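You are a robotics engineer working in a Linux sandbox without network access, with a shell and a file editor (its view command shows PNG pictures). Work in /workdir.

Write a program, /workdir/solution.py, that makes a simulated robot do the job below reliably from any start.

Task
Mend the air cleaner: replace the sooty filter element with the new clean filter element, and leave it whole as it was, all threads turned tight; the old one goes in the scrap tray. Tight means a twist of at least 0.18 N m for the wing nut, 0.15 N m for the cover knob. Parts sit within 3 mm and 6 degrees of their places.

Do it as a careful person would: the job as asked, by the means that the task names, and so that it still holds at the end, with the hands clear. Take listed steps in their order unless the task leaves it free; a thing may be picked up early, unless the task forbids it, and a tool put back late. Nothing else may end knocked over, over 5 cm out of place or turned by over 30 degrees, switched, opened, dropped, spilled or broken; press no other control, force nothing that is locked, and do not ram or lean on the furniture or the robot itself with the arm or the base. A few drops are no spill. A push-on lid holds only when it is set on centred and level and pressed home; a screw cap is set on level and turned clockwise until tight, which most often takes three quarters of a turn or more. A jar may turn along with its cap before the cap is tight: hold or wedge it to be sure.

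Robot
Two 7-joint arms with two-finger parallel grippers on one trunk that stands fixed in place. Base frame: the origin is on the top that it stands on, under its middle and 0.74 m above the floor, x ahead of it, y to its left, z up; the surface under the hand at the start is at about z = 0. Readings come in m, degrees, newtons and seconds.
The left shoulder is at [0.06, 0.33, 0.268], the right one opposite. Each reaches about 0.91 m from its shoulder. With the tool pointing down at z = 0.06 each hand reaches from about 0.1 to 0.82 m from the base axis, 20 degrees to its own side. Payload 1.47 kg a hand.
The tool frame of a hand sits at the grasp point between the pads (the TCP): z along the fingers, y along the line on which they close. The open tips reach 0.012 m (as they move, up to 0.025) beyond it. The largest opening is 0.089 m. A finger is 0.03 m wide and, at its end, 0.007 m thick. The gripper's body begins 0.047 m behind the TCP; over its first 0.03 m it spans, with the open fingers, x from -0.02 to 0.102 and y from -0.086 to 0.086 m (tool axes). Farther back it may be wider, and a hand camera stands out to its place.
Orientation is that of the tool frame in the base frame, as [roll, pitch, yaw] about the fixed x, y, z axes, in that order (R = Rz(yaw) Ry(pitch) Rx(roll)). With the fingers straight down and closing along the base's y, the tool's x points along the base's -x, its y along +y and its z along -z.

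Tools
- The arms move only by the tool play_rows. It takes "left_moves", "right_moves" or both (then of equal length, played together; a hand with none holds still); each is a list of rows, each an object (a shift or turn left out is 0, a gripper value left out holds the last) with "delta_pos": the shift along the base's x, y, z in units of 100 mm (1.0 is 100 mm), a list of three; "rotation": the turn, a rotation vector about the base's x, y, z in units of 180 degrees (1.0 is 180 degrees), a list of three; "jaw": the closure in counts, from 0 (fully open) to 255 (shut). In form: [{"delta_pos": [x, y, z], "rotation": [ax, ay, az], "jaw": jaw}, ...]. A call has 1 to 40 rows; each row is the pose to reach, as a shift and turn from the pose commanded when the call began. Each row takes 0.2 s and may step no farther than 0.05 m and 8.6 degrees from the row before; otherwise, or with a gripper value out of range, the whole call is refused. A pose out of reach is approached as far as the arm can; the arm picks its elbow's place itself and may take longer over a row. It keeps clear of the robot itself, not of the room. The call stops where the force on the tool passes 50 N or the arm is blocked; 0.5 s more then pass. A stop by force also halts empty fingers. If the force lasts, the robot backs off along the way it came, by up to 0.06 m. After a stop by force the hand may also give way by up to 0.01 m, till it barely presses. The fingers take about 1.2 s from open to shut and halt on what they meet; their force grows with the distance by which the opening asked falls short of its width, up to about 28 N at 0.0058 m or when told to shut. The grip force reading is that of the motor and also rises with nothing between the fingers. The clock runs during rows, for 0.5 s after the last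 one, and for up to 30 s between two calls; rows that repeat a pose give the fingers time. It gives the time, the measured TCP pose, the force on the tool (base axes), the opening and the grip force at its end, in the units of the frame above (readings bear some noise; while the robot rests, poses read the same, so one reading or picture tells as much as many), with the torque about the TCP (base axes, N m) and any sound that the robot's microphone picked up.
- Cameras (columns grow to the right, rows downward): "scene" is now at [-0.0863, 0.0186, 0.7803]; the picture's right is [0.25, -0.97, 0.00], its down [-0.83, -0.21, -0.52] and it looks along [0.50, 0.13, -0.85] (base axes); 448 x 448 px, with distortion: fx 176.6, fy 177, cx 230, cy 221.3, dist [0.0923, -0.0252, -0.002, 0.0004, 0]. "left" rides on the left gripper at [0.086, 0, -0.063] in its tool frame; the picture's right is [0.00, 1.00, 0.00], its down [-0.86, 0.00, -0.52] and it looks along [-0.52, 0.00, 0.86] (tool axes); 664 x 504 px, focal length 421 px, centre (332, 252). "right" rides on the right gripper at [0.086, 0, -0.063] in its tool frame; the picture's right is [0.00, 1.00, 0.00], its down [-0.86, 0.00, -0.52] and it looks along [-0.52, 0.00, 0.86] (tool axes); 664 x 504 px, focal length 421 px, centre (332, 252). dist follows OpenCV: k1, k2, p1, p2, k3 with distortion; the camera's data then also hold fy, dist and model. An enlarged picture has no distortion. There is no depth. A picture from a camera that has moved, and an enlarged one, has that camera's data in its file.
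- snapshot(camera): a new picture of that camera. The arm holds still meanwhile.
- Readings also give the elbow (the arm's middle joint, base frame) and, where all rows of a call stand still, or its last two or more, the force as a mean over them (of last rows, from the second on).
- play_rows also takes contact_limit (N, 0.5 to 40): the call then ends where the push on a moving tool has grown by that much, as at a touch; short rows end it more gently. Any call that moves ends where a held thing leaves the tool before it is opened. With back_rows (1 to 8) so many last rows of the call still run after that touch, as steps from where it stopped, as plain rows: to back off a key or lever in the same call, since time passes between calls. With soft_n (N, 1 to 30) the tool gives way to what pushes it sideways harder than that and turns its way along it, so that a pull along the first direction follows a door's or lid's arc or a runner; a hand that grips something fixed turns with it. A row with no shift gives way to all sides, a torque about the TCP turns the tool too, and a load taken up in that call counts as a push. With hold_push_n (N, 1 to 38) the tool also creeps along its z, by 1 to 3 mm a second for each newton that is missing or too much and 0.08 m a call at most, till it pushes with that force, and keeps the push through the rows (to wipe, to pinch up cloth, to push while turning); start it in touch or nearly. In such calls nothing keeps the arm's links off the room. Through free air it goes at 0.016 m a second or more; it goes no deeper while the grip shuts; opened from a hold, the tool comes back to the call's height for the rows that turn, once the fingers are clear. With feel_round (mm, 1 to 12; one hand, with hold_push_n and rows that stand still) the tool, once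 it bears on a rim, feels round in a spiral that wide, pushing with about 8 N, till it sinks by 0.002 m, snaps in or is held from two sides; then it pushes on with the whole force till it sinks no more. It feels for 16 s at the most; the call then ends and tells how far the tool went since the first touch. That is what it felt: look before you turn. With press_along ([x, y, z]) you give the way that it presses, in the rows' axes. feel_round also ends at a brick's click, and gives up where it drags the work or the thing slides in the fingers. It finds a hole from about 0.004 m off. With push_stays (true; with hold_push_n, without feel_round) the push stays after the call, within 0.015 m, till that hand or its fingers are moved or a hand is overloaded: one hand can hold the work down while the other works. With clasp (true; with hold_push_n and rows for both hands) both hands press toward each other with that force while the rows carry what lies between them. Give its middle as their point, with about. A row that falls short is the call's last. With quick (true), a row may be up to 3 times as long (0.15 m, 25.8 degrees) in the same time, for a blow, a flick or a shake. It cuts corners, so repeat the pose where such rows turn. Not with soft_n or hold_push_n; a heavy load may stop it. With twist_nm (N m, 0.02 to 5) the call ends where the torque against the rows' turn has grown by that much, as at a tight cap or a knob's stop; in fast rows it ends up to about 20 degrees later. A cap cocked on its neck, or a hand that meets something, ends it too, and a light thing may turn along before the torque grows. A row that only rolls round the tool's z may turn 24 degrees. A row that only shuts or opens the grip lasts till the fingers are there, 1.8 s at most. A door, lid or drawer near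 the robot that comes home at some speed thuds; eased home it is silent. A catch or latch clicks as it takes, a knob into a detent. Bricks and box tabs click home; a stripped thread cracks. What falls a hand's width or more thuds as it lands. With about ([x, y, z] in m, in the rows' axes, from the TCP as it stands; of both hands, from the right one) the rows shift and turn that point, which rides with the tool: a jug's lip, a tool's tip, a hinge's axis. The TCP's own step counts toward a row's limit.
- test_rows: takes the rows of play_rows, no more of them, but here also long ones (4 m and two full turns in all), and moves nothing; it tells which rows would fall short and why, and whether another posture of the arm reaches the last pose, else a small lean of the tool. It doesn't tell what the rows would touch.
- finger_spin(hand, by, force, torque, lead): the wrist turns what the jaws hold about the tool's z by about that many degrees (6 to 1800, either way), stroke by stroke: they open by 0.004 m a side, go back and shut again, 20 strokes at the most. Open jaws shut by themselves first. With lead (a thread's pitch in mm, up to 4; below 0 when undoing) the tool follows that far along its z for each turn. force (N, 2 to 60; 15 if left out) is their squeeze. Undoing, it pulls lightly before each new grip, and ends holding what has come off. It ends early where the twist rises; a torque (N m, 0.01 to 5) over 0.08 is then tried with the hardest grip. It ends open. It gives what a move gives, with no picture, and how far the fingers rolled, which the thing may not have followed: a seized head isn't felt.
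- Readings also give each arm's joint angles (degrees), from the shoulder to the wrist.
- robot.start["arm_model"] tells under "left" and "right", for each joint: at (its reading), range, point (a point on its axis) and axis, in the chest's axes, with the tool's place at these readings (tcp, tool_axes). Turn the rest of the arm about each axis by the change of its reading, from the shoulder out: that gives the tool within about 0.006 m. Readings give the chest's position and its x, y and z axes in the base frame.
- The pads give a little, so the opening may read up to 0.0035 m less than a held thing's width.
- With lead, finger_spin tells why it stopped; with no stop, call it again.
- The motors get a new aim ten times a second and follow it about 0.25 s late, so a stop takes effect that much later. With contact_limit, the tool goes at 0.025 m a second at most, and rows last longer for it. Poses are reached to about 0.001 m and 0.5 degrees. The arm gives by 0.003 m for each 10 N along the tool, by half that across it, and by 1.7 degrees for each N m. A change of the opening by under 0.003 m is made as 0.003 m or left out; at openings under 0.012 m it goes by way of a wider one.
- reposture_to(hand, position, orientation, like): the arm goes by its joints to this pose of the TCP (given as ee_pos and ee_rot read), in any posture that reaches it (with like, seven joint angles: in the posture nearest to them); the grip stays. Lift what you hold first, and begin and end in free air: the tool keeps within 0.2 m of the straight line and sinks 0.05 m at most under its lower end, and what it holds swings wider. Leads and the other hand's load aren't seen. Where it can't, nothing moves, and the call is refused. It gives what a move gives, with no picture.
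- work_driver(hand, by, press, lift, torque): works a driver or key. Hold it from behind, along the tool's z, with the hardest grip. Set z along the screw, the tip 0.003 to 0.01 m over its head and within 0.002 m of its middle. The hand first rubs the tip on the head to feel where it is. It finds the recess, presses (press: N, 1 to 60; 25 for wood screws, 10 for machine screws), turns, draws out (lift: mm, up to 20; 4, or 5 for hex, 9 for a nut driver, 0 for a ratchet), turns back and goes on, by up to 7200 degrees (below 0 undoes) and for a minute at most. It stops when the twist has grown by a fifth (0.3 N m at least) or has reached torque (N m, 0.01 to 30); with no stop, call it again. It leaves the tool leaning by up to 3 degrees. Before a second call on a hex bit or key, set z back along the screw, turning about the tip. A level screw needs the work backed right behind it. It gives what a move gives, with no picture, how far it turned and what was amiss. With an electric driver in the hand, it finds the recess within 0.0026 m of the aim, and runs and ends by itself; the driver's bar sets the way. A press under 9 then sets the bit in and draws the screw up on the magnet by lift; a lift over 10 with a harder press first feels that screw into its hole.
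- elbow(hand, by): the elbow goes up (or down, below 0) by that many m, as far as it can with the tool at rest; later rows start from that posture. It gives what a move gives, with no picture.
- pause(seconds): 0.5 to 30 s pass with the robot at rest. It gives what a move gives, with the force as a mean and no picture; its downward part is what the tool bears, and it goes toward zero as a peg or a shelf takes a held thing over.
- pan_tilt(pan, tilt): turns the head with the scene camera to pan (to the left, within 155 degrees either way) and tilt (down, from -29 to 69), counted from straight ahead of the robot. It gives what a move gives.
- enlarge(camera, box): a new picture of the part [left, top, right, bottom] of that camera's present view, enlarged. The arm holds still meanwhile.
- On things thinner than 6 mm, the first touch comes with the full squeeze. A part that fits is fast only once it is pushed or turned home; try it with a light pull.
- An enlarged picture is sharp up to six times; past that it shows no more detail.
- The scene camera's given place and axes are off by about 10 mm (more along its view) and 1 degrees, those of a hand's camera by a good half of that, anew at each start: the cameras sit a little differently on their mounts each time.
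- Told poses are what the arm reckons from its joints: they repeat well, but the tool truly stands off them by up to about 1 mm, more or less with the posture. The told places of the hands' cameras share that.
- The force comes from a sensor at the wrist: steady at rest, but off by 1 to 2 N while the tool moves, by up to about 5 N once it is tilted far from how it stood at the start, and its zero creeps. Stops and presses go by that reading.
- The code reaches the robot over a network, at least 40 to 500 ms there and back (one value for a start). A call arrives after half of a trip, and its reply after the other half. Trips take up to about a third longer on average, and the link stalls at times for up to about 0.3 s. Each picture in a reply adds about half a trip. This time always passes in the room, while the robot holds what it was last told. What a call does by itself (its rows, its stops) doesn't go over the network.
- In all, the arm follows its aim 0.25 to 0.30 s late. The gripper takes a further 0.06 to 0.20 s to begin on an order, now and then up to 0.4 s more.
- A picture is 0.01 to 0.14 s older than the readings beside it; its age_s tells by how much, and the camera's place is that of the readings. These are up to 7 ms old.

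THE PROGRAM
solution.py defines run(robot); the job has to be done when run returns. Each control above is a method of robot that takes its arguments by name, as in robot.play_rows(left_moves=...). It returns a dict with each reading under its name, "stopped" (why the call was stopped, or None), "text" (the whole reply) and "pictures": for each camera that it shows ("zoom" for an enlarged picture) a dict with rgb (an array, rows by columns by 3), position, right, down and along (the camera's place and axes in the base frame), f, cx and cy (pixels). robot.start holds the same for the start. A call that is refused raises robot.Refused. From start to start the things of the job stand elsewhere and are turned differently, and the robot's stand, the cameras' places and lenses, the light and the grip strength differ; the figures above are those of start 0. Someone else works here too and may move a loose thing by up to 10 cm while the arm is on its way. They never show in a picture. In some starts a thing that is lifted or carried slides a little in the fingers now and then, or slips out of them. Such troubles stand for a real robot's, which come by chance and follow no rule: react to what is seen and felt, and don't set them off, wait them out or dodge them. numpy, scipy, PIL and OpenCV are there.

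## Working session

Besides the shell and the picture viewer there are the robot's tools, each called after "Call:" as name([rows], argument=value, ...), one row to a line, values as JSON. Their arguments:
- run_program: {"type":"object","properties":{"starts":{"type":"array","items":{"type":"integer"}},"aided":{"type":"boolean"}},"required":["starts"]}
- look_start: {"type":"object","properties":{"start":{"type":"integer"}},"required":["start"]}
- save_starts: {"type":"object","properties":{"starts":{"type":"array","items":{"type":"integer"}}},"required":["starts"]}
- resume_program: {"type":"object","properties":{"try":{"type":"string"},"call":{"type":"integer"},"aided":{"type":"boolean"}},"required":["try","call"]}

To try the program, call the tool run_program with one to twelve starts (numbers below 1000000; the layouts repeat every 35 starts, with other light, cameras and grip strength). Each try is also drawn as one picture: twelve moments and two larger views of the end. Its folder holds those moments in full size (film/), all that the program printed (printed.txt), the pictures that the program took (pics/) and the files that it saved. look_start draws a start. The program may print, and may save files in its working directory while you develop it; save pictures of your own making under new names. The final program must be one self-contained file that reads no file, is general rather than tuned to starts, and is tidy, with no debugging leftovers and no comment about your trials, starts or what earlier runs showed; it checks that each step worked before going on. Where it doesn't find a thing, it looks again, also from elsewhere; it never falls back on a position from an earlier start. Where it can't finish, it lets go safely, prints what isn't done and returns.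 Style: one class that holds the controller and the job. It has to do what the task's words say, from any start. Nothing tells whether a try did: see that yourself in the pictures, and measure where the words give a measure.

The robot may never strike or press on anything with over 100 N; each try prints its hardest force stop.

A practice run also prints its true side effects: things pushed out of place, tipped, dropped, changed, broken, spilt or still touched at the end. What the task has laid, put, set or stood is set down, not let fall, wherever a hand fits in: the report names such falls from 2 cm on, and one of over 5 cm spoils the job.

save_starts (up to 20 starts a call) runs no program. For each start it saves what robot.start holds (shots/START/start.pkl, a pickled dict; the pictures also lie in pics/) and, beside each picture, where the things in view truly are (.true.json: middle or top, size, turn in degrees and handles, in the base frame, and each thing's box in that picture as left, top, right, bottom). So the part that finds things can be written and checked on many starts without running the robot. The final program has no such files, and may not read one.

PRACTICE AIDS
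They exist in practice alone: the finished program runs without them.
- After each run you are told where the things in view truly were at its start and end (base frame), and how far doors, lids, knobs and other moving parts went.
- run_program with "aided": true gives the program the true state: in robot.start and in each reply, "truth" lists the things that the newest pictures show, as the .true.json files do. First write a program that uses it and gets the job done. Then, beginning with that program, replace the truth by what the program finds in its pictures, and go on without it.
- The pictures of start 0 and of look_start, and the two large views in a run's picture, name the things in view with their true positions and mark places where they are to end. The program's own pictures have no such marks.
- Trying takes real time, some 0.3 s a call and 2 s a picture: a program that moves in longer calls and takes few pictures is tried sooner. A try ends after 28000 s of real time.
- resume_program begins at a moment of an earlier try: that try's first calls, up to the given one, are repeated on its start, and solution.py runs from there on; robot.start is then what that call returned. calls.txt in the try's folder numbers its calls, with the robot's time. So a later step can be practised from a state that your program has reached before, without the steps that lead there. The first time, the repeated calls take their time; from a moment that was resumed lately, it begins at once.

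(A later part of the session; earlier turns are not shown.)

View /tmp/a.png

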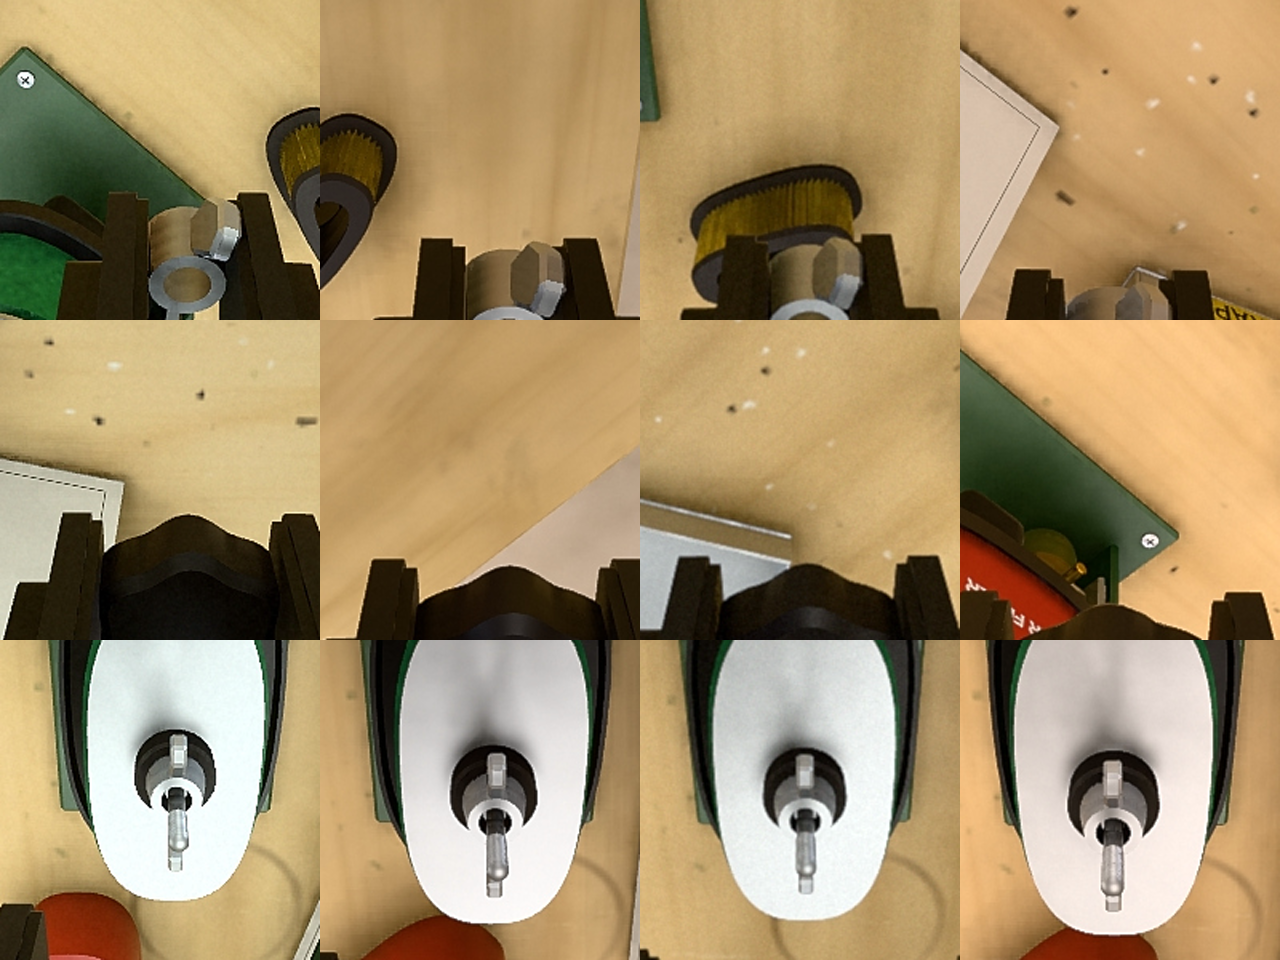

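```bash
cd /workdir; ls; ls src dev; wc -l src/*; cat src/00_head.py src/05_parts.py src/10_init.py
```

```text
dev
mont.py
pics
runs
shots
solution.py
src
start0
tab.py
dev:
build.sh
cache
cam0.py
d_full.py
d_log.py
d_mem.py
d_survey.py
d_sv.py
d_t.py
d_x.py
diag.py
diag2.py
diag3.py
eff.py
ev0.py
evl.py
evs.py
kin0.py
lay.py
lib0.py
logs.py
logs2.py
mk.sh
mkres.py
mock.py
ov.py
ov2.py
plan.py
sheet.py
shp.py
t1.py
t10.py
t2.py
t3.py
t4.py
t5.py
t6.py
t7.py
t8.py
t9.py
tab2.py
truth.pkl
truth0.pkl

src:
00_head.py
05_parts.py
10_init.py
20_motion.py
30_vision.py
35_edges.py
40_survey.py
60_handling.py
   48 src/00_head.py
  122 src/05_parts.py
   25 src/10_init.py
  409 src/20_motion.py
  171 src/30_vision.py
  154 src/35_edges.py
  179 src/40_survey.py
  383 src/60_handling.py
 1491 total
"""Mend the air cleaner: take it apart, swap the filter element and build it up again.

Lengths are in metres and angles in degrees, joint angles in radians. A "station" is a pose of a
hand that points down: x, y, z, yaw and its lean about the line on which the jaws close.
"""
import itertools

import cv2
import numpy as np
from scipy.optimize import least_squares
from scipy.spatial.transform import Rotation

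SIDE = {"left": 1, "right": -1}
OPEN = 0.0888
SAFE_Z = 0.37
AMPLE = 0.025
SCANT = 0.002

# The right arm with its forearm folded down, as rows of balls: link, first and last centre as
# seen from the shoulder, radius, count. The left arm is its mirror image.
ARM_BALLS = (
    (0, (0, 0, -0.225), (0, 0, -0.115), 0.052, 4),
    (0, (-0.065, 0, -0.235), (-0.065, 0, -0.235), 0.04, 1),
    (1, (0, 0, -0.06), (0, 0.01, 0), 0.053, 2),
    (2, (0, 0.08, -0.005), (0, 0.08, 0.095), 0.061, 3),
    (2, (0, 0.035, 0.12), (0, 0, 0.16), 0.052, 2),
    (3, (0, 0, 0.22), (0.0525, 0, 0.293), 0.054, 3),
    (4, (0.0525, -0.07, 0.293), (0.125, -0.065, 0.205), 0.05, 3),
    (4, (0.13, -0.02, 0.19), (0.13, 0, 0.14), 0.048, 2),
    (5, (0.13, 0, 0.09), (0.13, -0.06, 0.015), 0.04, 3),
    (5, (0.13, -0.055, -0.0495), (0.13, -0.055, -0.0495), 0.044, 1),
    (6, (0.13, 0.005, -0.0495), (0.206, 0, -0.04), 0.046, 3),
    (6, (0.206, 0, -0.085), (0.206, 0, -0.125), 0.043, 2),
)
# The gripper's body and camera in the tool frame: centre and radius.
HAND_BALLS = (
    (0, 0.025, -0.075, 0.032), (0, -0.025, -0.075, 0.032), (0, 0.02, -0.12, 0.039),
    (0, -0.02, -0.12, 0.039), (0.094, 0, -0.08, 0.021), (0.06, 0, -0.11, 0.015),
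    (-0.038, 0, -0.1, 0.025),
)
# The camera mast as rounded boxes: centre, half sizes, rounding, lean about y.
MAST = (
    ((0, 0, 0.03), (0, 0, 0.03), 0.055, 0), ((-0.03, 0, 0.095), (0.09, 0.028, 0.01), 0.005, 0),
    ((-0.088, 0, 0.395), (0, 0, 0.31), 0.024, -14.7), ((-0.15, 0, 0.81), (0, 0, 0.02), 0.1, 0),
)
# The joint angles that are preferred, and the price per radian of straying from each.
WORKING = np.radians([0, -10, 0, 115, 0, 70, 0]), np.array([0, 0, 0.5, 0, 0.5, 0, 0.25])
RESTING = np.radians([-135, 14, 100, 85, 0, 100, 0]), np.array([6, 12, 0, 0, 0, 0, 0.25])

# What the things look like, each in a frame under its middle with x along its length.
#   size:    length, breadth and height
#   boxes:   rounded boxes that the arms keep clear of, where the size alone is too coarse
#   solids:  bodies lofted through level oval rings (height, half length, half breadth,
#            squareness); some have a hole, six lobes, ragged edges or a pose of their own
#   colours: ovals on which a colour is expected: colour, height, half length, half breadth,
#            squareness and optionally a shift along y
#   score:   how well the colours have to match
#   period:  the turn after which it looks the same
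# and how the loose ones are handled.
#   seat:    height of its foot on the cleaner
#   grip:    height of the grasp point over its foot
#   span:    its breadth between the jaws, which go from "opening" to "closed" (or shut)
#   yaws:    the turns of the hand, against the part's own, with which it can be taken
#   slack:   how far off its middle it may be taken
#   twist:   the torque, in N m, to which its thread is tightened
ELEMENT = {
    "size": (0.1, 0.052, 0.048),
    "solids": ({"rings": ((0, 0.0497, 0.0262, 2.7), (0.002, 0.0497, 0.0262, 2.7))},
               {"rings": ((0.005, 0.042, 0.018, 2.7), (0.04, 0.042, 0.018, 2.7)), "ragged": True},
               {"rings": ((0.0439, 0.0437, 0.0202, 2.7), (0.0486, 0.0424, 0.0187, 2.7)),
                "hole": (0.0299, 0.0109, 2.7)}),
    "colours": (("dark", 0.047, 0.04, 0.016, 2.7), ("dark", 0.004, 0.045, 0.021, 2.7),
                ("around", 0.0, 0.06, 0.036, 2.7), ("around", 0.047, 0.054, 0.03, 2.7)),
    "score": 0.44, "period": 180,
    "seat": 0.078, "grip": 0.056, "span": 0.04, "opening": 0.058, "yaws": (0, 180), "slack": 0.024}
WING = ((-0.0018, 0.0078, 0.0046, 3), (0.0018, 0.0078, 0.0046, 3))
PARTS = {
    "cleaner": {
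        "size": (0.17, 0.11, 0.187),
        "boxes": (((0, 0, 0.003), (0.085, 0.055, 0.003), 0.0, 0),
                  ((0, 0, 0.04), (0.05, 0.025, 0.033), 0.015, 0),
                  ((0, 0, 0.12), (0, 0, 0.052), 0.006, 0)),
        "solids": ({"rings": ((0.0055, 0.0847, 0.0548, 60),)},
                   *({"rings": ((0.0092, 0.0042, 0.0042, 2),), "at": (x, y)}
                     for x in (0.0727, -0.0727) for y in (0.0428, -0.0428)),
                   {"rings": ((0.0764, 0.0639, 0.04, 2.7),)},
                   {"rings": ((0.0846, 0.0639, 0.04, 2.7),), "hole": (0.062, 0.0381, 2.7)},
                   {"rings": ((0.078, 0.0289, 0.0104, 2.7), (0.0847, 0.0265, 0.0082, 2.7))}),
        "colours": (("red", 0.09, 0.052, 0.028, 2.7), ("red", 0.125, 0.052, 0.028, 2.7),
                    ("red", 0.16, 0.022, 0.022, 2), ("base", 0.005, 0.077, 0.048, 9),
                    ("around", 0.0, 0.098, 0.068, 9)),
        "score": 0.3, "period": 180},
    "leaflet": {
        "size": (0.42, 0.193, 0.265),
        "boxes": (((0, -0.025, 0.132), (0.21, 0.001, 0.15), 0.008, -28),
                  ((0, 0, 0), (0.21, 0.097, 0.003), 0.005, 0),
                  ((0, 0.02, 0.07), (0.13, 0.05, 0.07), 0.005, 0)),
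        "solids": ({"rings": ((0, 0.21, 0.15, 60),), "at": (0, -0.025, 0.1325, 0, 0, 62)},),
        "colours": (("paper", 0.002, 0.195, 0.085, 9), ("paper", 0.09, 0.195, 0.001, 9, -0.048),
                    ("paper", 0.18, 0.195, 0.001, 9, 0.0), ("paper", 0.25, 0.195, 0.001, 9, 0.038),
                    ("around", 0.0, 0.235, 0.12, 9)),
        "score": 0.42, "period": 360},
    "tray": {
        "size": (0.16, 0.12, 0.026),
        "solids": ({"rings": ((0.002, 0.08, 0.06, 60), (0.026, 0.08, 0.06, 60))},),
        "colours": (("pale", 0.004, 0.06, 0.04, 9), ("pale", 0.02, 0.068, 0.048, 9),
                    ("pale", 0.01, 0.03, 0.02, 2), ("around", 0.0, 0.093, 0.073, 9),
                    ("around", 0.026, 0.093, 0.073, 9)),
        "score": 0.55, "period": 180},
    "new element": ELEMENT,
    "old element": ELEMENT,
    "sleeve": {
        "size": (0.104, 0.056, 0.041),
        "solids": ({"rings": ((0, 0.052, 0.028, 2.7), (0.041, 0.052, 0.028, 2.7)),
                    "hole": (0.0446, 0.0207, 2.7)},),
        "colours": (("green", 0.04, 0.048, 0.024, 2.7), ("green", 0.01, 0.048, 0.024, 2.7),
                    ("around", 0.0, 0.064, 0.04, 2.7), ("around", 0.04, 0.062, 0.038, 2.7)),
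        "score": 0.45, "period": 180, "closed": 0.051,
        "seat": 0.082, "grip": 0.049, "span": 0.056, "opening": 0.075, "yaws": (0, 180)},
    "plate": {
        "size": (0.1, 0.052, 0.013),
        "solids": ({"rings": ((0.0037, 0.05, 0.026, 2.7),)},
                   {"rings": ((0.0037, 0.012, 0.012, 2), (0.013, 0.012, 0.012, 2))}),
        "colours": (("pale", 0.004, 0.044, 0.021, 2.7), ("dark", 0.01, 0.008, 0.008, 2),
                    ("around", 0.0, 0.06, 0.036, 2.7)),
        "score": 0.45, "period": 180,
        "seat": 0.126, "grip": 0.0305, "span": 0.024, "opening": 0.04, "yaws": range(0, 360, 45)},
    "nut": {
        "size": (0.04, 0.017, 0.02),
        "solids": ({"rings": ((0, 0.0083, 0.0083, 2), (0.0122, 0.007, 0.007, 2)),
                    "hole": (0.0042, 0.0042, 2)},
                   {"rings": WING, "at": (0.0132, 0, 0.0118, 0, -50, 90)},
                   {"rings": WING, "at": (-0.0132, 0, 0.0118, 180, -50, 90)}),
        "colours": (("steel", 0.012, 0.0056, 0.0056, 2), ("steel", 0.014, 0.016, 0.0005, 2),
                    ("around", 0.0, 0.028, 0.02, 2)),
        "score": 0.4, "period": 180, "twist": 0.29,
        "seat": 0.139, "grip": 0.028, "span": 0.016, "opening": 0.05, "yaws": (0, 180)},
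    "cover": {
        "size": (0.12, 0.072, 0.089),
        "boxes": (((0, 0, 0.03), (0.042, 0.018, 0.015), 0.02, 0),
                  ((0, 0, 0.06), (0.012, 0.012, 0.016), 0.015, 0)),
        "solids": ({"rings": ((0, 0.0596, 0.0357, 2.7), (0.0532, 0.0596, 0.0357, 2.7),
                              (0.0663, 0.0271, 0.0271, 2), (0.086, 0.0262, 0.0262, 2),
                              (0.089, 0.0246, 0.0246, 2))},),
        "colours": (("red", 0.012, 0.052, 0.028, 2.7), ("red", 0.047, 0.052, 0.028, 2.7),
                    ("red", 0.082, 0.022, 0.022, 2), ("around", 0.0, 0.072, 0.048, 2.7)),
        "score": 0.45, "period": 180,
        "seat": 0.078, "grip": 0.092, "span": 0.053, "opening": 0.075, "yaws": range(0, 360, 45)},
    "knob": {
        "size": (0.034, 0.031, 0.02),
        "solids": ({"rings": ((0.0077, 0.016, 0.016, 2), (0.0179, 0.016, 0.016, 2),
                              (0.0201, 0.0141, 0.0141, 2)), "lobes": 0.065},),
        "colours": (("dark", 0.018, 0.012, 0.012, 2), ("dark", 0.01, 0.012, 0.012, 2),
                    ("around", 0.014, 0.025, 0.025, 2)),
        "score": 0.45, "period": 60, "twist": 0.25,
        "seat": 0.167, "grip": 0.0275, "span": 0.0305, "opening": 0.046, "yaws": range(0, 360, 60)},
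}
# Stations of the left hand for resting and for surveying; the right hand's mirror them.
RESTS = ((0.34, 0.64, 0.46, 25, 0), (0.34, 0.64, 0.46, 60, 0))
OUTLOOKS = (((0.52, 0.14, 0.48, 10, 0), (0.17, 0.0, 0.48, 90, 0)),
            ((0.25, 0.14, 0.48, 0, 0), (0.05, 0.62, 0.46, 90, 0)),
            ((0.4, 0.3, 0.48, 90, 0), (0.35, 0.2, 0.48, -90, 0)))
LEANS = (0, 22, -22, 45, -45)
WORK_AREA = (-0.5, -0.8, 0.8, 0.8)
CELL = 0.01
CLEAR_Z = 0.212
LEAD = 0.0008
AS_FOUND = ("old element", "sleeve", "plate", "nut", "cover", "knob")
AS_LEFT = ("new element", *AS_FOUND[1:])
SURE = 0.4


class AirCleanerJob:
    """Controller for both arms, and the job that it does with them."""

    def __init__(self, robot):
        self.robot = robot
        self.state = dict(robot.start)
        self.random = np.random.default_rng(0)
        self.aim = {hand: self.tool(hand) for hand in SIDE}
        self.arms = {}                      # kinematic model of each arm
        self.lenses = {}                    # where each camera is told to sit on its hand
        self.mounts = {}                    # how it truly sits, as seen from there
        self.wood = {}                      # the table's colour in each camera
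        self.shapes = {}                    # edges and solids of the parts
        self.bare = None                    # map of the bare table
        self.things = {}                    # poses of what stands on the table
        self.stack = {name: self.frame(z=PARTS[name]["seat"]) for name in AS_FOUND}
        self.loads = dict.fromkeys(SIDE)    # what each hand holds: name and pose in the tool frame
        self.grasps = {}                    # the turn of the hand with which a part was last taken
        self.strokes = {}                   # how many half turns it took to undo a thread
        self.rests = {}                     # the posture in which each arm last rested
        for hand in SIDE:
            self.build_arm(hand)
```

```bash
cd /workdir; cat src/20_motion.py
```

```text
    # ------------------------------------------------------------------ geometry

    @staticmethod
    def wrap(angle, period=360.0):
        return (angle + period / 2) % period - period / 2

    @staticmethod
    def frame(x=0.0, y=0.0, z=0.0, yaw=0.0, pitch=0.0, roll=0.0):
        pose = np.eye(4)
        pose[:3, :3] = Rotation.from_euler("xyz", [roll, pitch, yaw], degrees=True).as_matrix()
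        pose[:3, 3] = x, y, z
        return pose

    @staticmethod
    def numbers_of(pose):
        """The x, y, z, yaw, pitch and roll of a pose."""
        return np.append(pose[:3, 3], Rotation.from_matrix(pose[:3, :3]).as_euler("ZYX", degrees=True))

    @staticmethod
    def apply(pose, points):
        return np.asarray(points) @ pose[:3, :3].T + pose[:3, 3]

    @staticmethod
    def yaw_of(pose):
        return float(np.degrees(np.arctan2(pose[1, 0], pose[0, 0])))

    def tool_frame(self, station):
        return self.frame(*station, roll=180.0)

    @staticmethod
    def tip_reach(width):
        """How far the finger tips reach beyond the grasp point at this opening."""
        return float(np.interp(width, [0.015, 0.03, 0.045, 0.06, 0.075, OPEN],
                               [0.0255, 0.0251, 0.0239, 0.0213, 0.0173, 0.0124]))

    # ------------------------------------------------------------------ model of the arms

    def build_arm(self, hand):
        model, start = self.robot.start["arm_model"][hand], self.robot.start
        chest = np.eye(4)
        chest[:3, :3], chest[:3, 3] = np.transpose(start["chest axes"]), start["chest position"]
        axes = np.array(model["axis"]) @ chest[:3, :3].T
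        axes /= np.linalg.norm(axes, axis=1)[:, None]
        cross = np.cross(np.eye(3), axes[:, None])
        arm = self.arms[hand] = {
            "at": np.radians(model["at"]), "range": np.radians(model["range"]), "axes": axes,
            "points": self.apply(chest, model["point"]), "cross": cross, "cross2": cross @ cross,
            "tcp": self.apply(chest, model["tcp"]),
            "tool": chest[:3, :3] @ np.transpose(model["tool_axes"])}
        arm["range"][5, 0] = 0.0
        turns, shifts = self.links(hand, np.radians([[0, 0, 0, 180, 0, 0, 0]]))
        balls = [(link, turns[0, link].T @ (arm["points"][1] + centre * [1, -SIDE[hand], 1]
                                            - shifts[0, link]), radius)
                 for link, first, last, radius, count in ARM_BALLS
                 for centre in np.linspace(first, last, count)]
        arm["link"], arm["centres"], arm["radii"] = (np.array(column) for column in zip(*balls))

    def links(self, hand, postures):
        """Turn and shift of every link, for a batch of postures."""
        arm = self.arms[hand]
        angles = (postures - arm["at"])[:, :, None, None]
        own = np.eye(3) + np.sin(angles) * arm["cross"] + (1 - np.cos(angles)) * arm["cross2"]
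        steps = arm["points"][:, :, None] - own @ arm["points"][:, :, None]
        turns, shifts = np.empty((len(postures), 8, 3, 3)), np.zeros((len(postures), 8, 3))
        turns[:, 0] = np.eye(3)
        for joint in range(7):
            shifts[:, joint + 1] = shifts[:, joint] + (turns[:, joint] @ steps[:, joint])[..., 0]
            turns[:, joint + 1] = turns[:, joint] @ own[:, joint]
        return turns, shifts

    def step_towards(self, hand, postures, stations):
        """The smallest joint motion towards each station, which is the one that the arm takes."""
        arm = self.arms[hand]
        turns, shifts = self.links(hand, postures)
        tcp = turns[:, 7] @ arm["tcp"] + shifts[:, 7]
        axes = (turns[:, :7] @ arm["axes"][:, :, None])[..., 0]
        points = (turns[:, :7] @ arm["points"][:, :, None])[..., 0] + shifts[:, :7]
        jacobian = np.concatenate([np.cross(axes, tcp[:, None] - points), axes], axis=2)
        wanted = Rotation.from_euler("ZY", stations[:, 3:], degrees=True).as_matrix() * [1, -1, -1]
        twist = Rotation.from_matrix(wanted @ (turns[:, 7] @ arm["tool"]).transpose(0, 2, 1))
        error = np.concatenate([stations[:, :3] - tcp, twist.as_rotvec()], axis=1)
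        gram = jacobian.transpose(0, 2, 1) @ jacobian + 1e-5 * np.eye(6)
        step = (jacobian @ np.linalg.solve(gram, error[:, :, None]))[..., 0]
        step /= np.maximum(1, np.abs(step).max(axis=1) / 0.7)[:, None]
        return postures + step, np.linalg.norm(error[:, :3], axis=1)

    def postures_at(self, hand, stations, count):
        """Random postures at each station, and the station that each is for."""
        index = np.repeat(np.arange(len(stations)), count)
        goals = stations[index]
        spread = np.radians([0, 40, 75, 25, 30, 25, 120])
        postures = WORKING[0] + spread * self.random.normal(size=(len(goals), 7))
        away = goals[:, :2] - self.arms[hand]["points"][1, :2]
        postures[:, 0] = np.arctan2(away[:, 1], away[:, 0]) * self.arms[hand]["axes"][0, 2]
        postures[:, 0] -= postures[:, 2]
        for _ in range(14):
            postures, error = self.step_towards(hand, postures, goals)
        postures = self.wrap(postures - WORKING[0], 2 * np.pi) + WORKING[0]
        low, high = self.arms[hand]["range"].T
        good = (error < 5e-4) & np.all((postures > low) & (postures < high), axis=1)
        good &= (np.abs(postures[:, 4]) < 1.8) & (postures[:, 3] > 0.4)
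        return postures[good], index[good]

    def hand_balls(self, width, load=None):
        """The hand at this opening, with what it holds, as balls in the tool frame."""
        reach, balls = self.tip_reach(width), list(HAND_BALLS)
        for side in (1, -1):
            balls += [(0, side * (0.044 + width / 3), -0.062, 0.017),
                      (0, side * (width / 2 + 0.009), reach - 0.04, 0.019),
                      (0.008, side * (width / 2 + 0.004), reach - 0.011, 0.011),
                      (-0.008, side * (width / 2 + 0.004), reach - 0.011, 0.011)]
        if load:
            name, pose = load
            length, breadth, height = PARTS[name]["size"]
            radius = min(breadth, height + 0.01) / 2
            spread = [np.linspace(radius - half, half - radius, 3 if half > 1.5 * radius else 1)
                      for half in (length / 2, breadth / 2)]
            balls += [(*self.apply(pose, (x, y, min(radius, height / 2))), 1.15 * radius)
                      for x, y in itertools.product(*spread)]
        return np.array(balls)

    def balls(self, hand, postures, tool_balls):
        arm = self.arms[hand]
        turns, shifts = self.links(hand, postures)
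        link = np.concatenate([arm["link"], np.full(len(tool_balls), 7)])
        local = np.concatenate([arm["centres"], tool_balls[:, :3] @ arm["tool"].T + arm["tcp"]])
        centres = np.concatenate([local[link == k] @ turns[:, k].transpose(0, 2, 1)
                                  + shifts[:, k, None] for k in range(8)], axis=1)
        return centres, np.concatenate([arm["radii"], tool_balls[:, 3]]), link

    def balls_now(self, hand, posture=None):
        posture = self.posture(hand) if posture is None else posture
        centres, radii, link = self.balls(hand, posture[None], self.hand_balls(self.width(hand)))
        return centres[0], radii, link

    # ------------------------------------------------------------------ clearance

    def room(self, ignore=(), held=()):
        """The mast and all known things as rounded boxes: pose, half sizes, rounding."""
        boxes = [(self.frame(*centre, pitch=lean), half, rounding)
                 for centre, half, rounding, lean in MAST]
        mounted = self.mounted() if "cleaner" in set(self.things) - set(ignore) else []
        for name, pose in (*self.things.items(), *mounted, *held):
            if name not in ignore:
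                boxes += [(pose @ self.frame(*centre, roll=lean), half, rounding)
                          for centre, half, rounding, lean in self.boxes_of(name)]
        return boxes

    @staticmethod
    def boxes_of(name):
        if "boxes" in PARTS[name]:
            return PARTS[name]["boxes"]
        length, breadth, height = PARTS[name]["size"]
        return [((0, 0, height / 2), (length / 2, breadth / 2, height / 2), 0.0, 0)]

    @staticmethod
    def box_distance(points, box):
        pose, half, rounding = box
        local = (points - pose[:3, 3].astype(points.dtype)) @ pose[:3, :3].astype(points.dtype)
        outside = np.maximum(np.abs(local) - np.asarray(half, points.dtype), 0)
        return np.sqrt(np.einsum("...i,...i->...", outside, outside)) - rounding

    @staticmethod
    def ball_gaps(centres, radii, others, other_radii):
        squares = (np.einsum("...i,...i->...", centres, centres)[..., None]
                   + np.einsum("...i,...i->...", others, others)[..., None, :]
                   - 2 * centres @ np.swapaxes(others, -1, -2))
        gaps = np.sqrt(np.maximum(squares, 0)) - (radii[:, None] + other_radii).astype(np.float32)
        return gaps.reshape(len(centres), -1).min(axis=1)

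    def clearance(self, hand, postures, tool_balls, ignore=(), other_posture=None):
        """The least gap to the room and the robot in each posture; joint limits count as gaps."""
        centres, radii, link = self.balls(hand, postures, tool_balls)
        centres = centres.astype(np.float32)
        low, high = self.arms[hand]["range"].T
        gaps = np.minimum(postures - low, high - postures) * [0.1, 0.1, 0.1, 0.2, 0.1, 0.1, 0.1]
        gap = gaps.min(axis=1) - 0.002
        moving, far, near = link >= 2, link >= 5, link <= 3
        flat = np.ascontiguousarray(centres[:, moving])
        for box in self.room(ignore):
            gap = np.minimum(gap, (self.box_distance(flat, box) - radii[moving]).min(axis=1))
        body = np.arange(len(link)) < len(self.arms[hand]["link"]) + len(HAND_BALLS)
        lowest = centres[..., 2] - radii - np.where(link < 7, 0.08, 0.01)
        gap = np.minimum(gap, lowest[:, moving & body].min(axis=1))
        gap = np.minimum(gap, self.ball_gaps(centres[:, far], radii[far],
                                             centres[:, near], radii[near]))
        others, other_radii, _ = self.balls_now(self.other(hand), other_posture)
        return np.minimum(gap, self.ball_gaps(flat, radii[moving], others.astype(np.float32),
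                                              other_radii))

    @staticmethod
    def judge(gaps, leaving):
        """The least gap and the cost of each track. An arm may leave a place that is too narrow."""
        if leaving:
            fading = np.maximum(0, 1 - np.arange(len(gaps)) / 6)[:, None]
            gaps = gaps + fading * np.maximum(0, 3 * SCANT - gaps[0])
        crowding = np.maximum(0, 1 - gaps / AMPLE) ** 2
        return gaps.min(axis=0), 10 * (crowding.mean(axis=0) + crowding.max(axis=0))

    def rehearse(self, hand, postures, paths, tool_balls, ignore=(), other_posture=None,
                 leaving=False):
        """Follow a batch of paths in thought: the last postures, least gaps and costs."""
        track, jerk = [postures], [np.zeros(len(postures))]
        for begin, end in zip(paths.transpose(1, 0, 2), paths.transpose(1, 0, 2)[1:]):
            count = int(np.ceil(np.abs((end - begin) / [0.035, 0.035, 0.04, 20, 9]).max() - 1e-6))
            for share in np.arange(1, count + 1) / max(count, 1):
                for _ in range(2):
                    postures, error = self.step_towards(hand, postures,
                                                        begin + share * (end - begin))
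                swing = np.abs(postures - track[-1])[:, :6].max(axis=1)
                jerk.append(np.maximum(swing / 0.55, error / 0.015))
                track.append(postures)
        gaps = self.clearance(hand, np.concatenate(track), tool_balls, ignore, other_posture)
        gaps = np.minimum(gaps.reshape(len(track), -1), 0.05 * (1 - np.array(jerk)))
        return postures, *self.judge(gaps, leaving)

    # ------------------------------------------------------------------ commands

    def call(self, control, **arguments):
        reply = getattr(self.robot, control)(**arguments)
        if "time" in reply:
            self.state.update(reply)
        return reply

    @staticmethod
    def other(hand):
        return "left" if hand == "right" else "right"

    def posture(self, hand):
        return np.radians(self.state[hand + "_joint angles"])

    def width(self, hand):
        return self.state[hand + "_width"]

    def force(self, hand):
        return np.array(self.state[hand + "_wrist_force"])

    def tool(self, hand):
        roll, pitch, yaw = self.state[hand + "_ee_rot"]
        return self.frame(*self.state[hand + "_ee_pos"], yaw, pitch, roll)

    def station(self, hand):
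        """The station that the hand was last sent to."""
        aim = self.aim[hand]
        return np.array([*aim[:3, 3], self.yaw_of(aim), -np.degrees(np.arcsin(aim[2, 0]))])

    def play(self, hand, steps, **options):
        """Play a row for each step, which is a station or an opening of the jaws; tell whether
        all of them were reached."""
        for first in range(0, len(steps), 40):
            origin = pose = self.aim[hand]
            rows, last = [], np.zeros(3)
            for step in steps[first:first + 40]:
                pose = pose if np.isscalar(step) else self.tool_frame(step)
                turn = Rotation.from_matrix(pose[:3, :3] @ origin[:3, :3].T).as_rotvec() / np.pi
                if np.linalg.norm(turn - last) > 1:
                    turn *= 1 - 2 / np.linalg.norm(turn)
                last = turn
                rows.append({"delta_pos": (10 * (pose[:3, 3] - origin[:3, 3])).round(6).tolist(),
                             "rotation": turn.round(6).tolist()})
                if np.isscalar(step):
                    rows[-1]["jaw"] = int(np.clip(round(255 * (1 - step / OPEN)), 0, 255))
            reply = self.call("play_rows", **{hand + "_moves": rows}, **options)
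            if reply["stopped"] or "out of reach" in reply["text"]:
                self.aim[hand] = self.tool(hand)
                return False
            self.aim[hand] = pose
        return True

    @staticmethod
    def line(begin, end, step=0.04, turn=8.0):
        span = np.subtract(end, begin)
        count = int(np.ceil(max(np.linalg.norm(span[:3]) / step, np.hypot(*span[3:]) / turn, 1)))
        return [begin + span * k / count for k in range(1, count + 1)]

    def move(self, hand, station, step=0.04, **options):
        """Go straight to a station, turning the short way round."""
        here, goal = self.station(hand), np.array(station, float)
        goal[3] = here[3] + self.wrap(goal[3] - here[3])
        return self.play(hand, self.line(here, goal, step), **options)

    def move_to_height(self, hand, z, **options):
        goal = self.station(hand)
        goal[2] = z
        return self.move(hand, goal, **options)

    def set_jaws(self, hand, width):
        self.play(hand, [width])
        return self.width(hand)

    def reposture(self, hand, station, posture):
        x, y, z, yaw, lean = map(float, station)
        try:
            reply = self.call("reposture_to", hand=hand, position=[x, y, z],
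                              orientation=[180.0, lean, self.wrap(yaw)],
                              like=np.degrees(posture).tolist())
        except self.robot.Refused:
            return False
        self.aim[hand] = self.tool(hand) if reply["stopped"] else self.tool_frame(station)
        return not reply["stopped"]

    # ------------------------------------------------------------------ planning

    def best_postures(self, hand, options, tool_balls, ignore=(), height=0.0, prices=0.0,
                      liking=WORKING, other_posture=None):
        """Postures from which the options can be done, best first: option, posture and cost."""
        tops = options[:, 0].copy()
        tops[:, 2] = np.maximum(tops[:, 2], height)
        postures, index = self.postures_at(hand, tops, max(24, 240 // len(options)))
        if not len(index):
            return []
        paths = np.concatenate([tops[:, None], options], axis=1)[index]
        _, gaps, costs = self.rehearse(hand, postures, paths, tool_balls, ignore, other_posture)
        costs += np.abs(postures - liking[0]) @ liking[1] + (np.zeros(len(options)) + prices)[index]
        return [(index[k], postures[k], costs[k]) for k in np.argsort(costs) if gaps[k] > SCANT]

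    def best_route(self, hand, options, prices, tool_balls, ignore, detours):
        """The best way by rows to the start of one of the options: cost, gap, option and path.
        Each option is tried straight, turning either way, and then come some random detours."""
        here = self.station(hand)
        tries = np.arange(4 * len(options) + detours)
        index, goals = tries % len(options), options[tries % len(options)]
        turns = self.wrap(goals[:, 0, 3] - here[3])
        turns -= np.copysign(360, turns) * (tries // len(options) % 2) * (np.abs(turns) > 60)
        goals[..., 3] += (here[3] + turns - goals[:, 0, 3])[:, None]
        paths = np.linspace(here, goals[:, 0], 3, axis=1)[:, [0, 0, 1, 2, 2]]
        paths[:, 1:4, 2] = paths[..., 2].max(axis=1, keepdims=True)
        paths[:, 1:4, 2] += 0.06 * (tries // len(options) // 2 % 2)[:, None]
        scale = self.random.uniform(size=(detours, 1, 1)) * [0.12, 0.12, 0.08, 50, 0]
        paths[len(paths) - detours:, 1:4] += scale * self.random.normal(size=(detours, 3, 5))
        paths[:, 1:4, 2] = np.maximum(paths[:, 1:4, 2], paths[:, [0, 4], 2].min(axis=1)[:, None])
        postures = np.tile(self.posture(hand), (len(paths), 1))
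        postures, gaps, costs = self.rehearse(hand, postures, paths, tool_balls, leaving=True)
        _, end_gaps, end_costs = self.rehearse(hand, postures, goals, tool_balls, ignore)
        legs = np.diff(paths, axis=1)
        costs += np.maximum(np.linalg.norm(legs[..., :3], axis=2) / 0.2,
                            np.abs(legs[..., 3]) / 40).sum(axis=1) / 2
        costs += end_costs + prices[index] + 0.5 * np.abs(postures[:, [2, 4]]).sum(axis=1)
        gaps = np.minimum(gaps, end_gaps)
        best = np.argmin(costs + 1e3 * (gaps < SCANT))
        return costs[best], gaps[best], index[best], paths[best]

    def follow(self, hand, path):
        """Go along a route, coming to rest only at its first and last corner."""
        for legs in (path[:2], path[1:4], path[3:]):
            steps = [step for begin, end in zip(legs, legs[1:]) for step in self.line(begin, end)]
            if np.ptp(legs, axis=0).max() > 1e-3 and not self.play(hand, steps):
                return False
        return True

    def change_posture(self, hand, choices, options, tool_balls, height):
        """Go by the joints, above everything on the table, to one of the chosen postures."""
        here = self.station(hand)
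        if here[2] < height - 0.01:
            tops = np.array([[(here[0] + x, here[1] + y, height, here[3], 0)]
                             for x, y in itertools.product((0, 0.09, -0.09), repeat=2)])
            _, gap, _, path = self.best_route(hand, tops, np.zeros(9), tool_balls, (), 60)
            if gap < SCANT or not self.follow(hand, path):
                return False
        choices = choices[:80]
        start, goals = self.posture(hand), np.array([posture for _, posture, _ in choices])
        sweeps = np.linspace(start, goals, 25)
        gaps = self.clearance(hand, sweeps.reshape(-1, 7), tool_balls).reshape(sweeps.shape[:2])
        gaps, costs = self.judge(gaps, True)
        costs += [cost for _, _, cost in choices] + 0.5 * np.abs(goals - start).sum(axis=1)
        costs += 3 * (np.abs(goals[:, 1]) < 0.14)
        for k in [k for k in np.argsort(costs) if gaps[k] > SCANT][:4]:
            goal = options[choices[k][0], 0].copy()
            goal[2] = max(goal[2], height)
            if self.reposture(hand, goal, goals[k]):
                return True
        return False

    def approach(self, hand, options, width=None, ignore=(), prices=0.0):
        """Take the hand to the first station of one of the options, each a short path that it has
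        to be able to follow from there. Returns the option's number, or None."""
        options = np.array(options, float)
        prices, load = np.zeros(len(options)) + prices, self.loads[hand]
        tool_balls = self.hand_balls(self.width(hand) if width is None else width, load)
        height = SAFE_Z + (max(0.0, load[1][2, 3] - 0.025) if load else 0.0)
        for attempt in range(4):
            cost, gap, k, path = self.best_route(hand, options, prices, tool_balls, ignore, 0)
            if gap < 0.6 * AMPLE or prices[k] > prices.min() + 6:
                cost, gap, k, path = self.best_route(hand, options, prices, tool_balls, ignore, 300)
            if gap < SCANT or attempt == 0 and (gap < 0.6 * AMPLE or prices[k] > prices.min() + 6):
                choices = self.best_postures(hand, options, tool_balls, ignore, height, prices)
                if choices and (gap < SCANT or choices[0][2] + 7 < cost):
                    self.change_posture(hand, choices, options, tool_balls, height)
                    continue
                if gap < SCANT:
                    return None
            if self.follow(hand, path):
                return k
            if load and not self.holds(hand):
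                return None
        return None

    def swing_to(self, hand, stations, liking=WORKING):
        """Take an empty hand to one of some high stations, in a roomy posture."""
        options = np.array(stations, float)[:, None]
        tool_balls = self.hand_balls(self.width(hand))
        choices = self.best_postures(hand, options, tool_balls, liking=liking)
        if choices and self.change_posture(hand, choices, options, tool_balls, SAFE_Z):
            return True
        if self.approach(hand, options) is None:
            return False
        if choices:
            self.change_posture(hand, choices, options, tool_balls, SAFE_Z)
        return True
```

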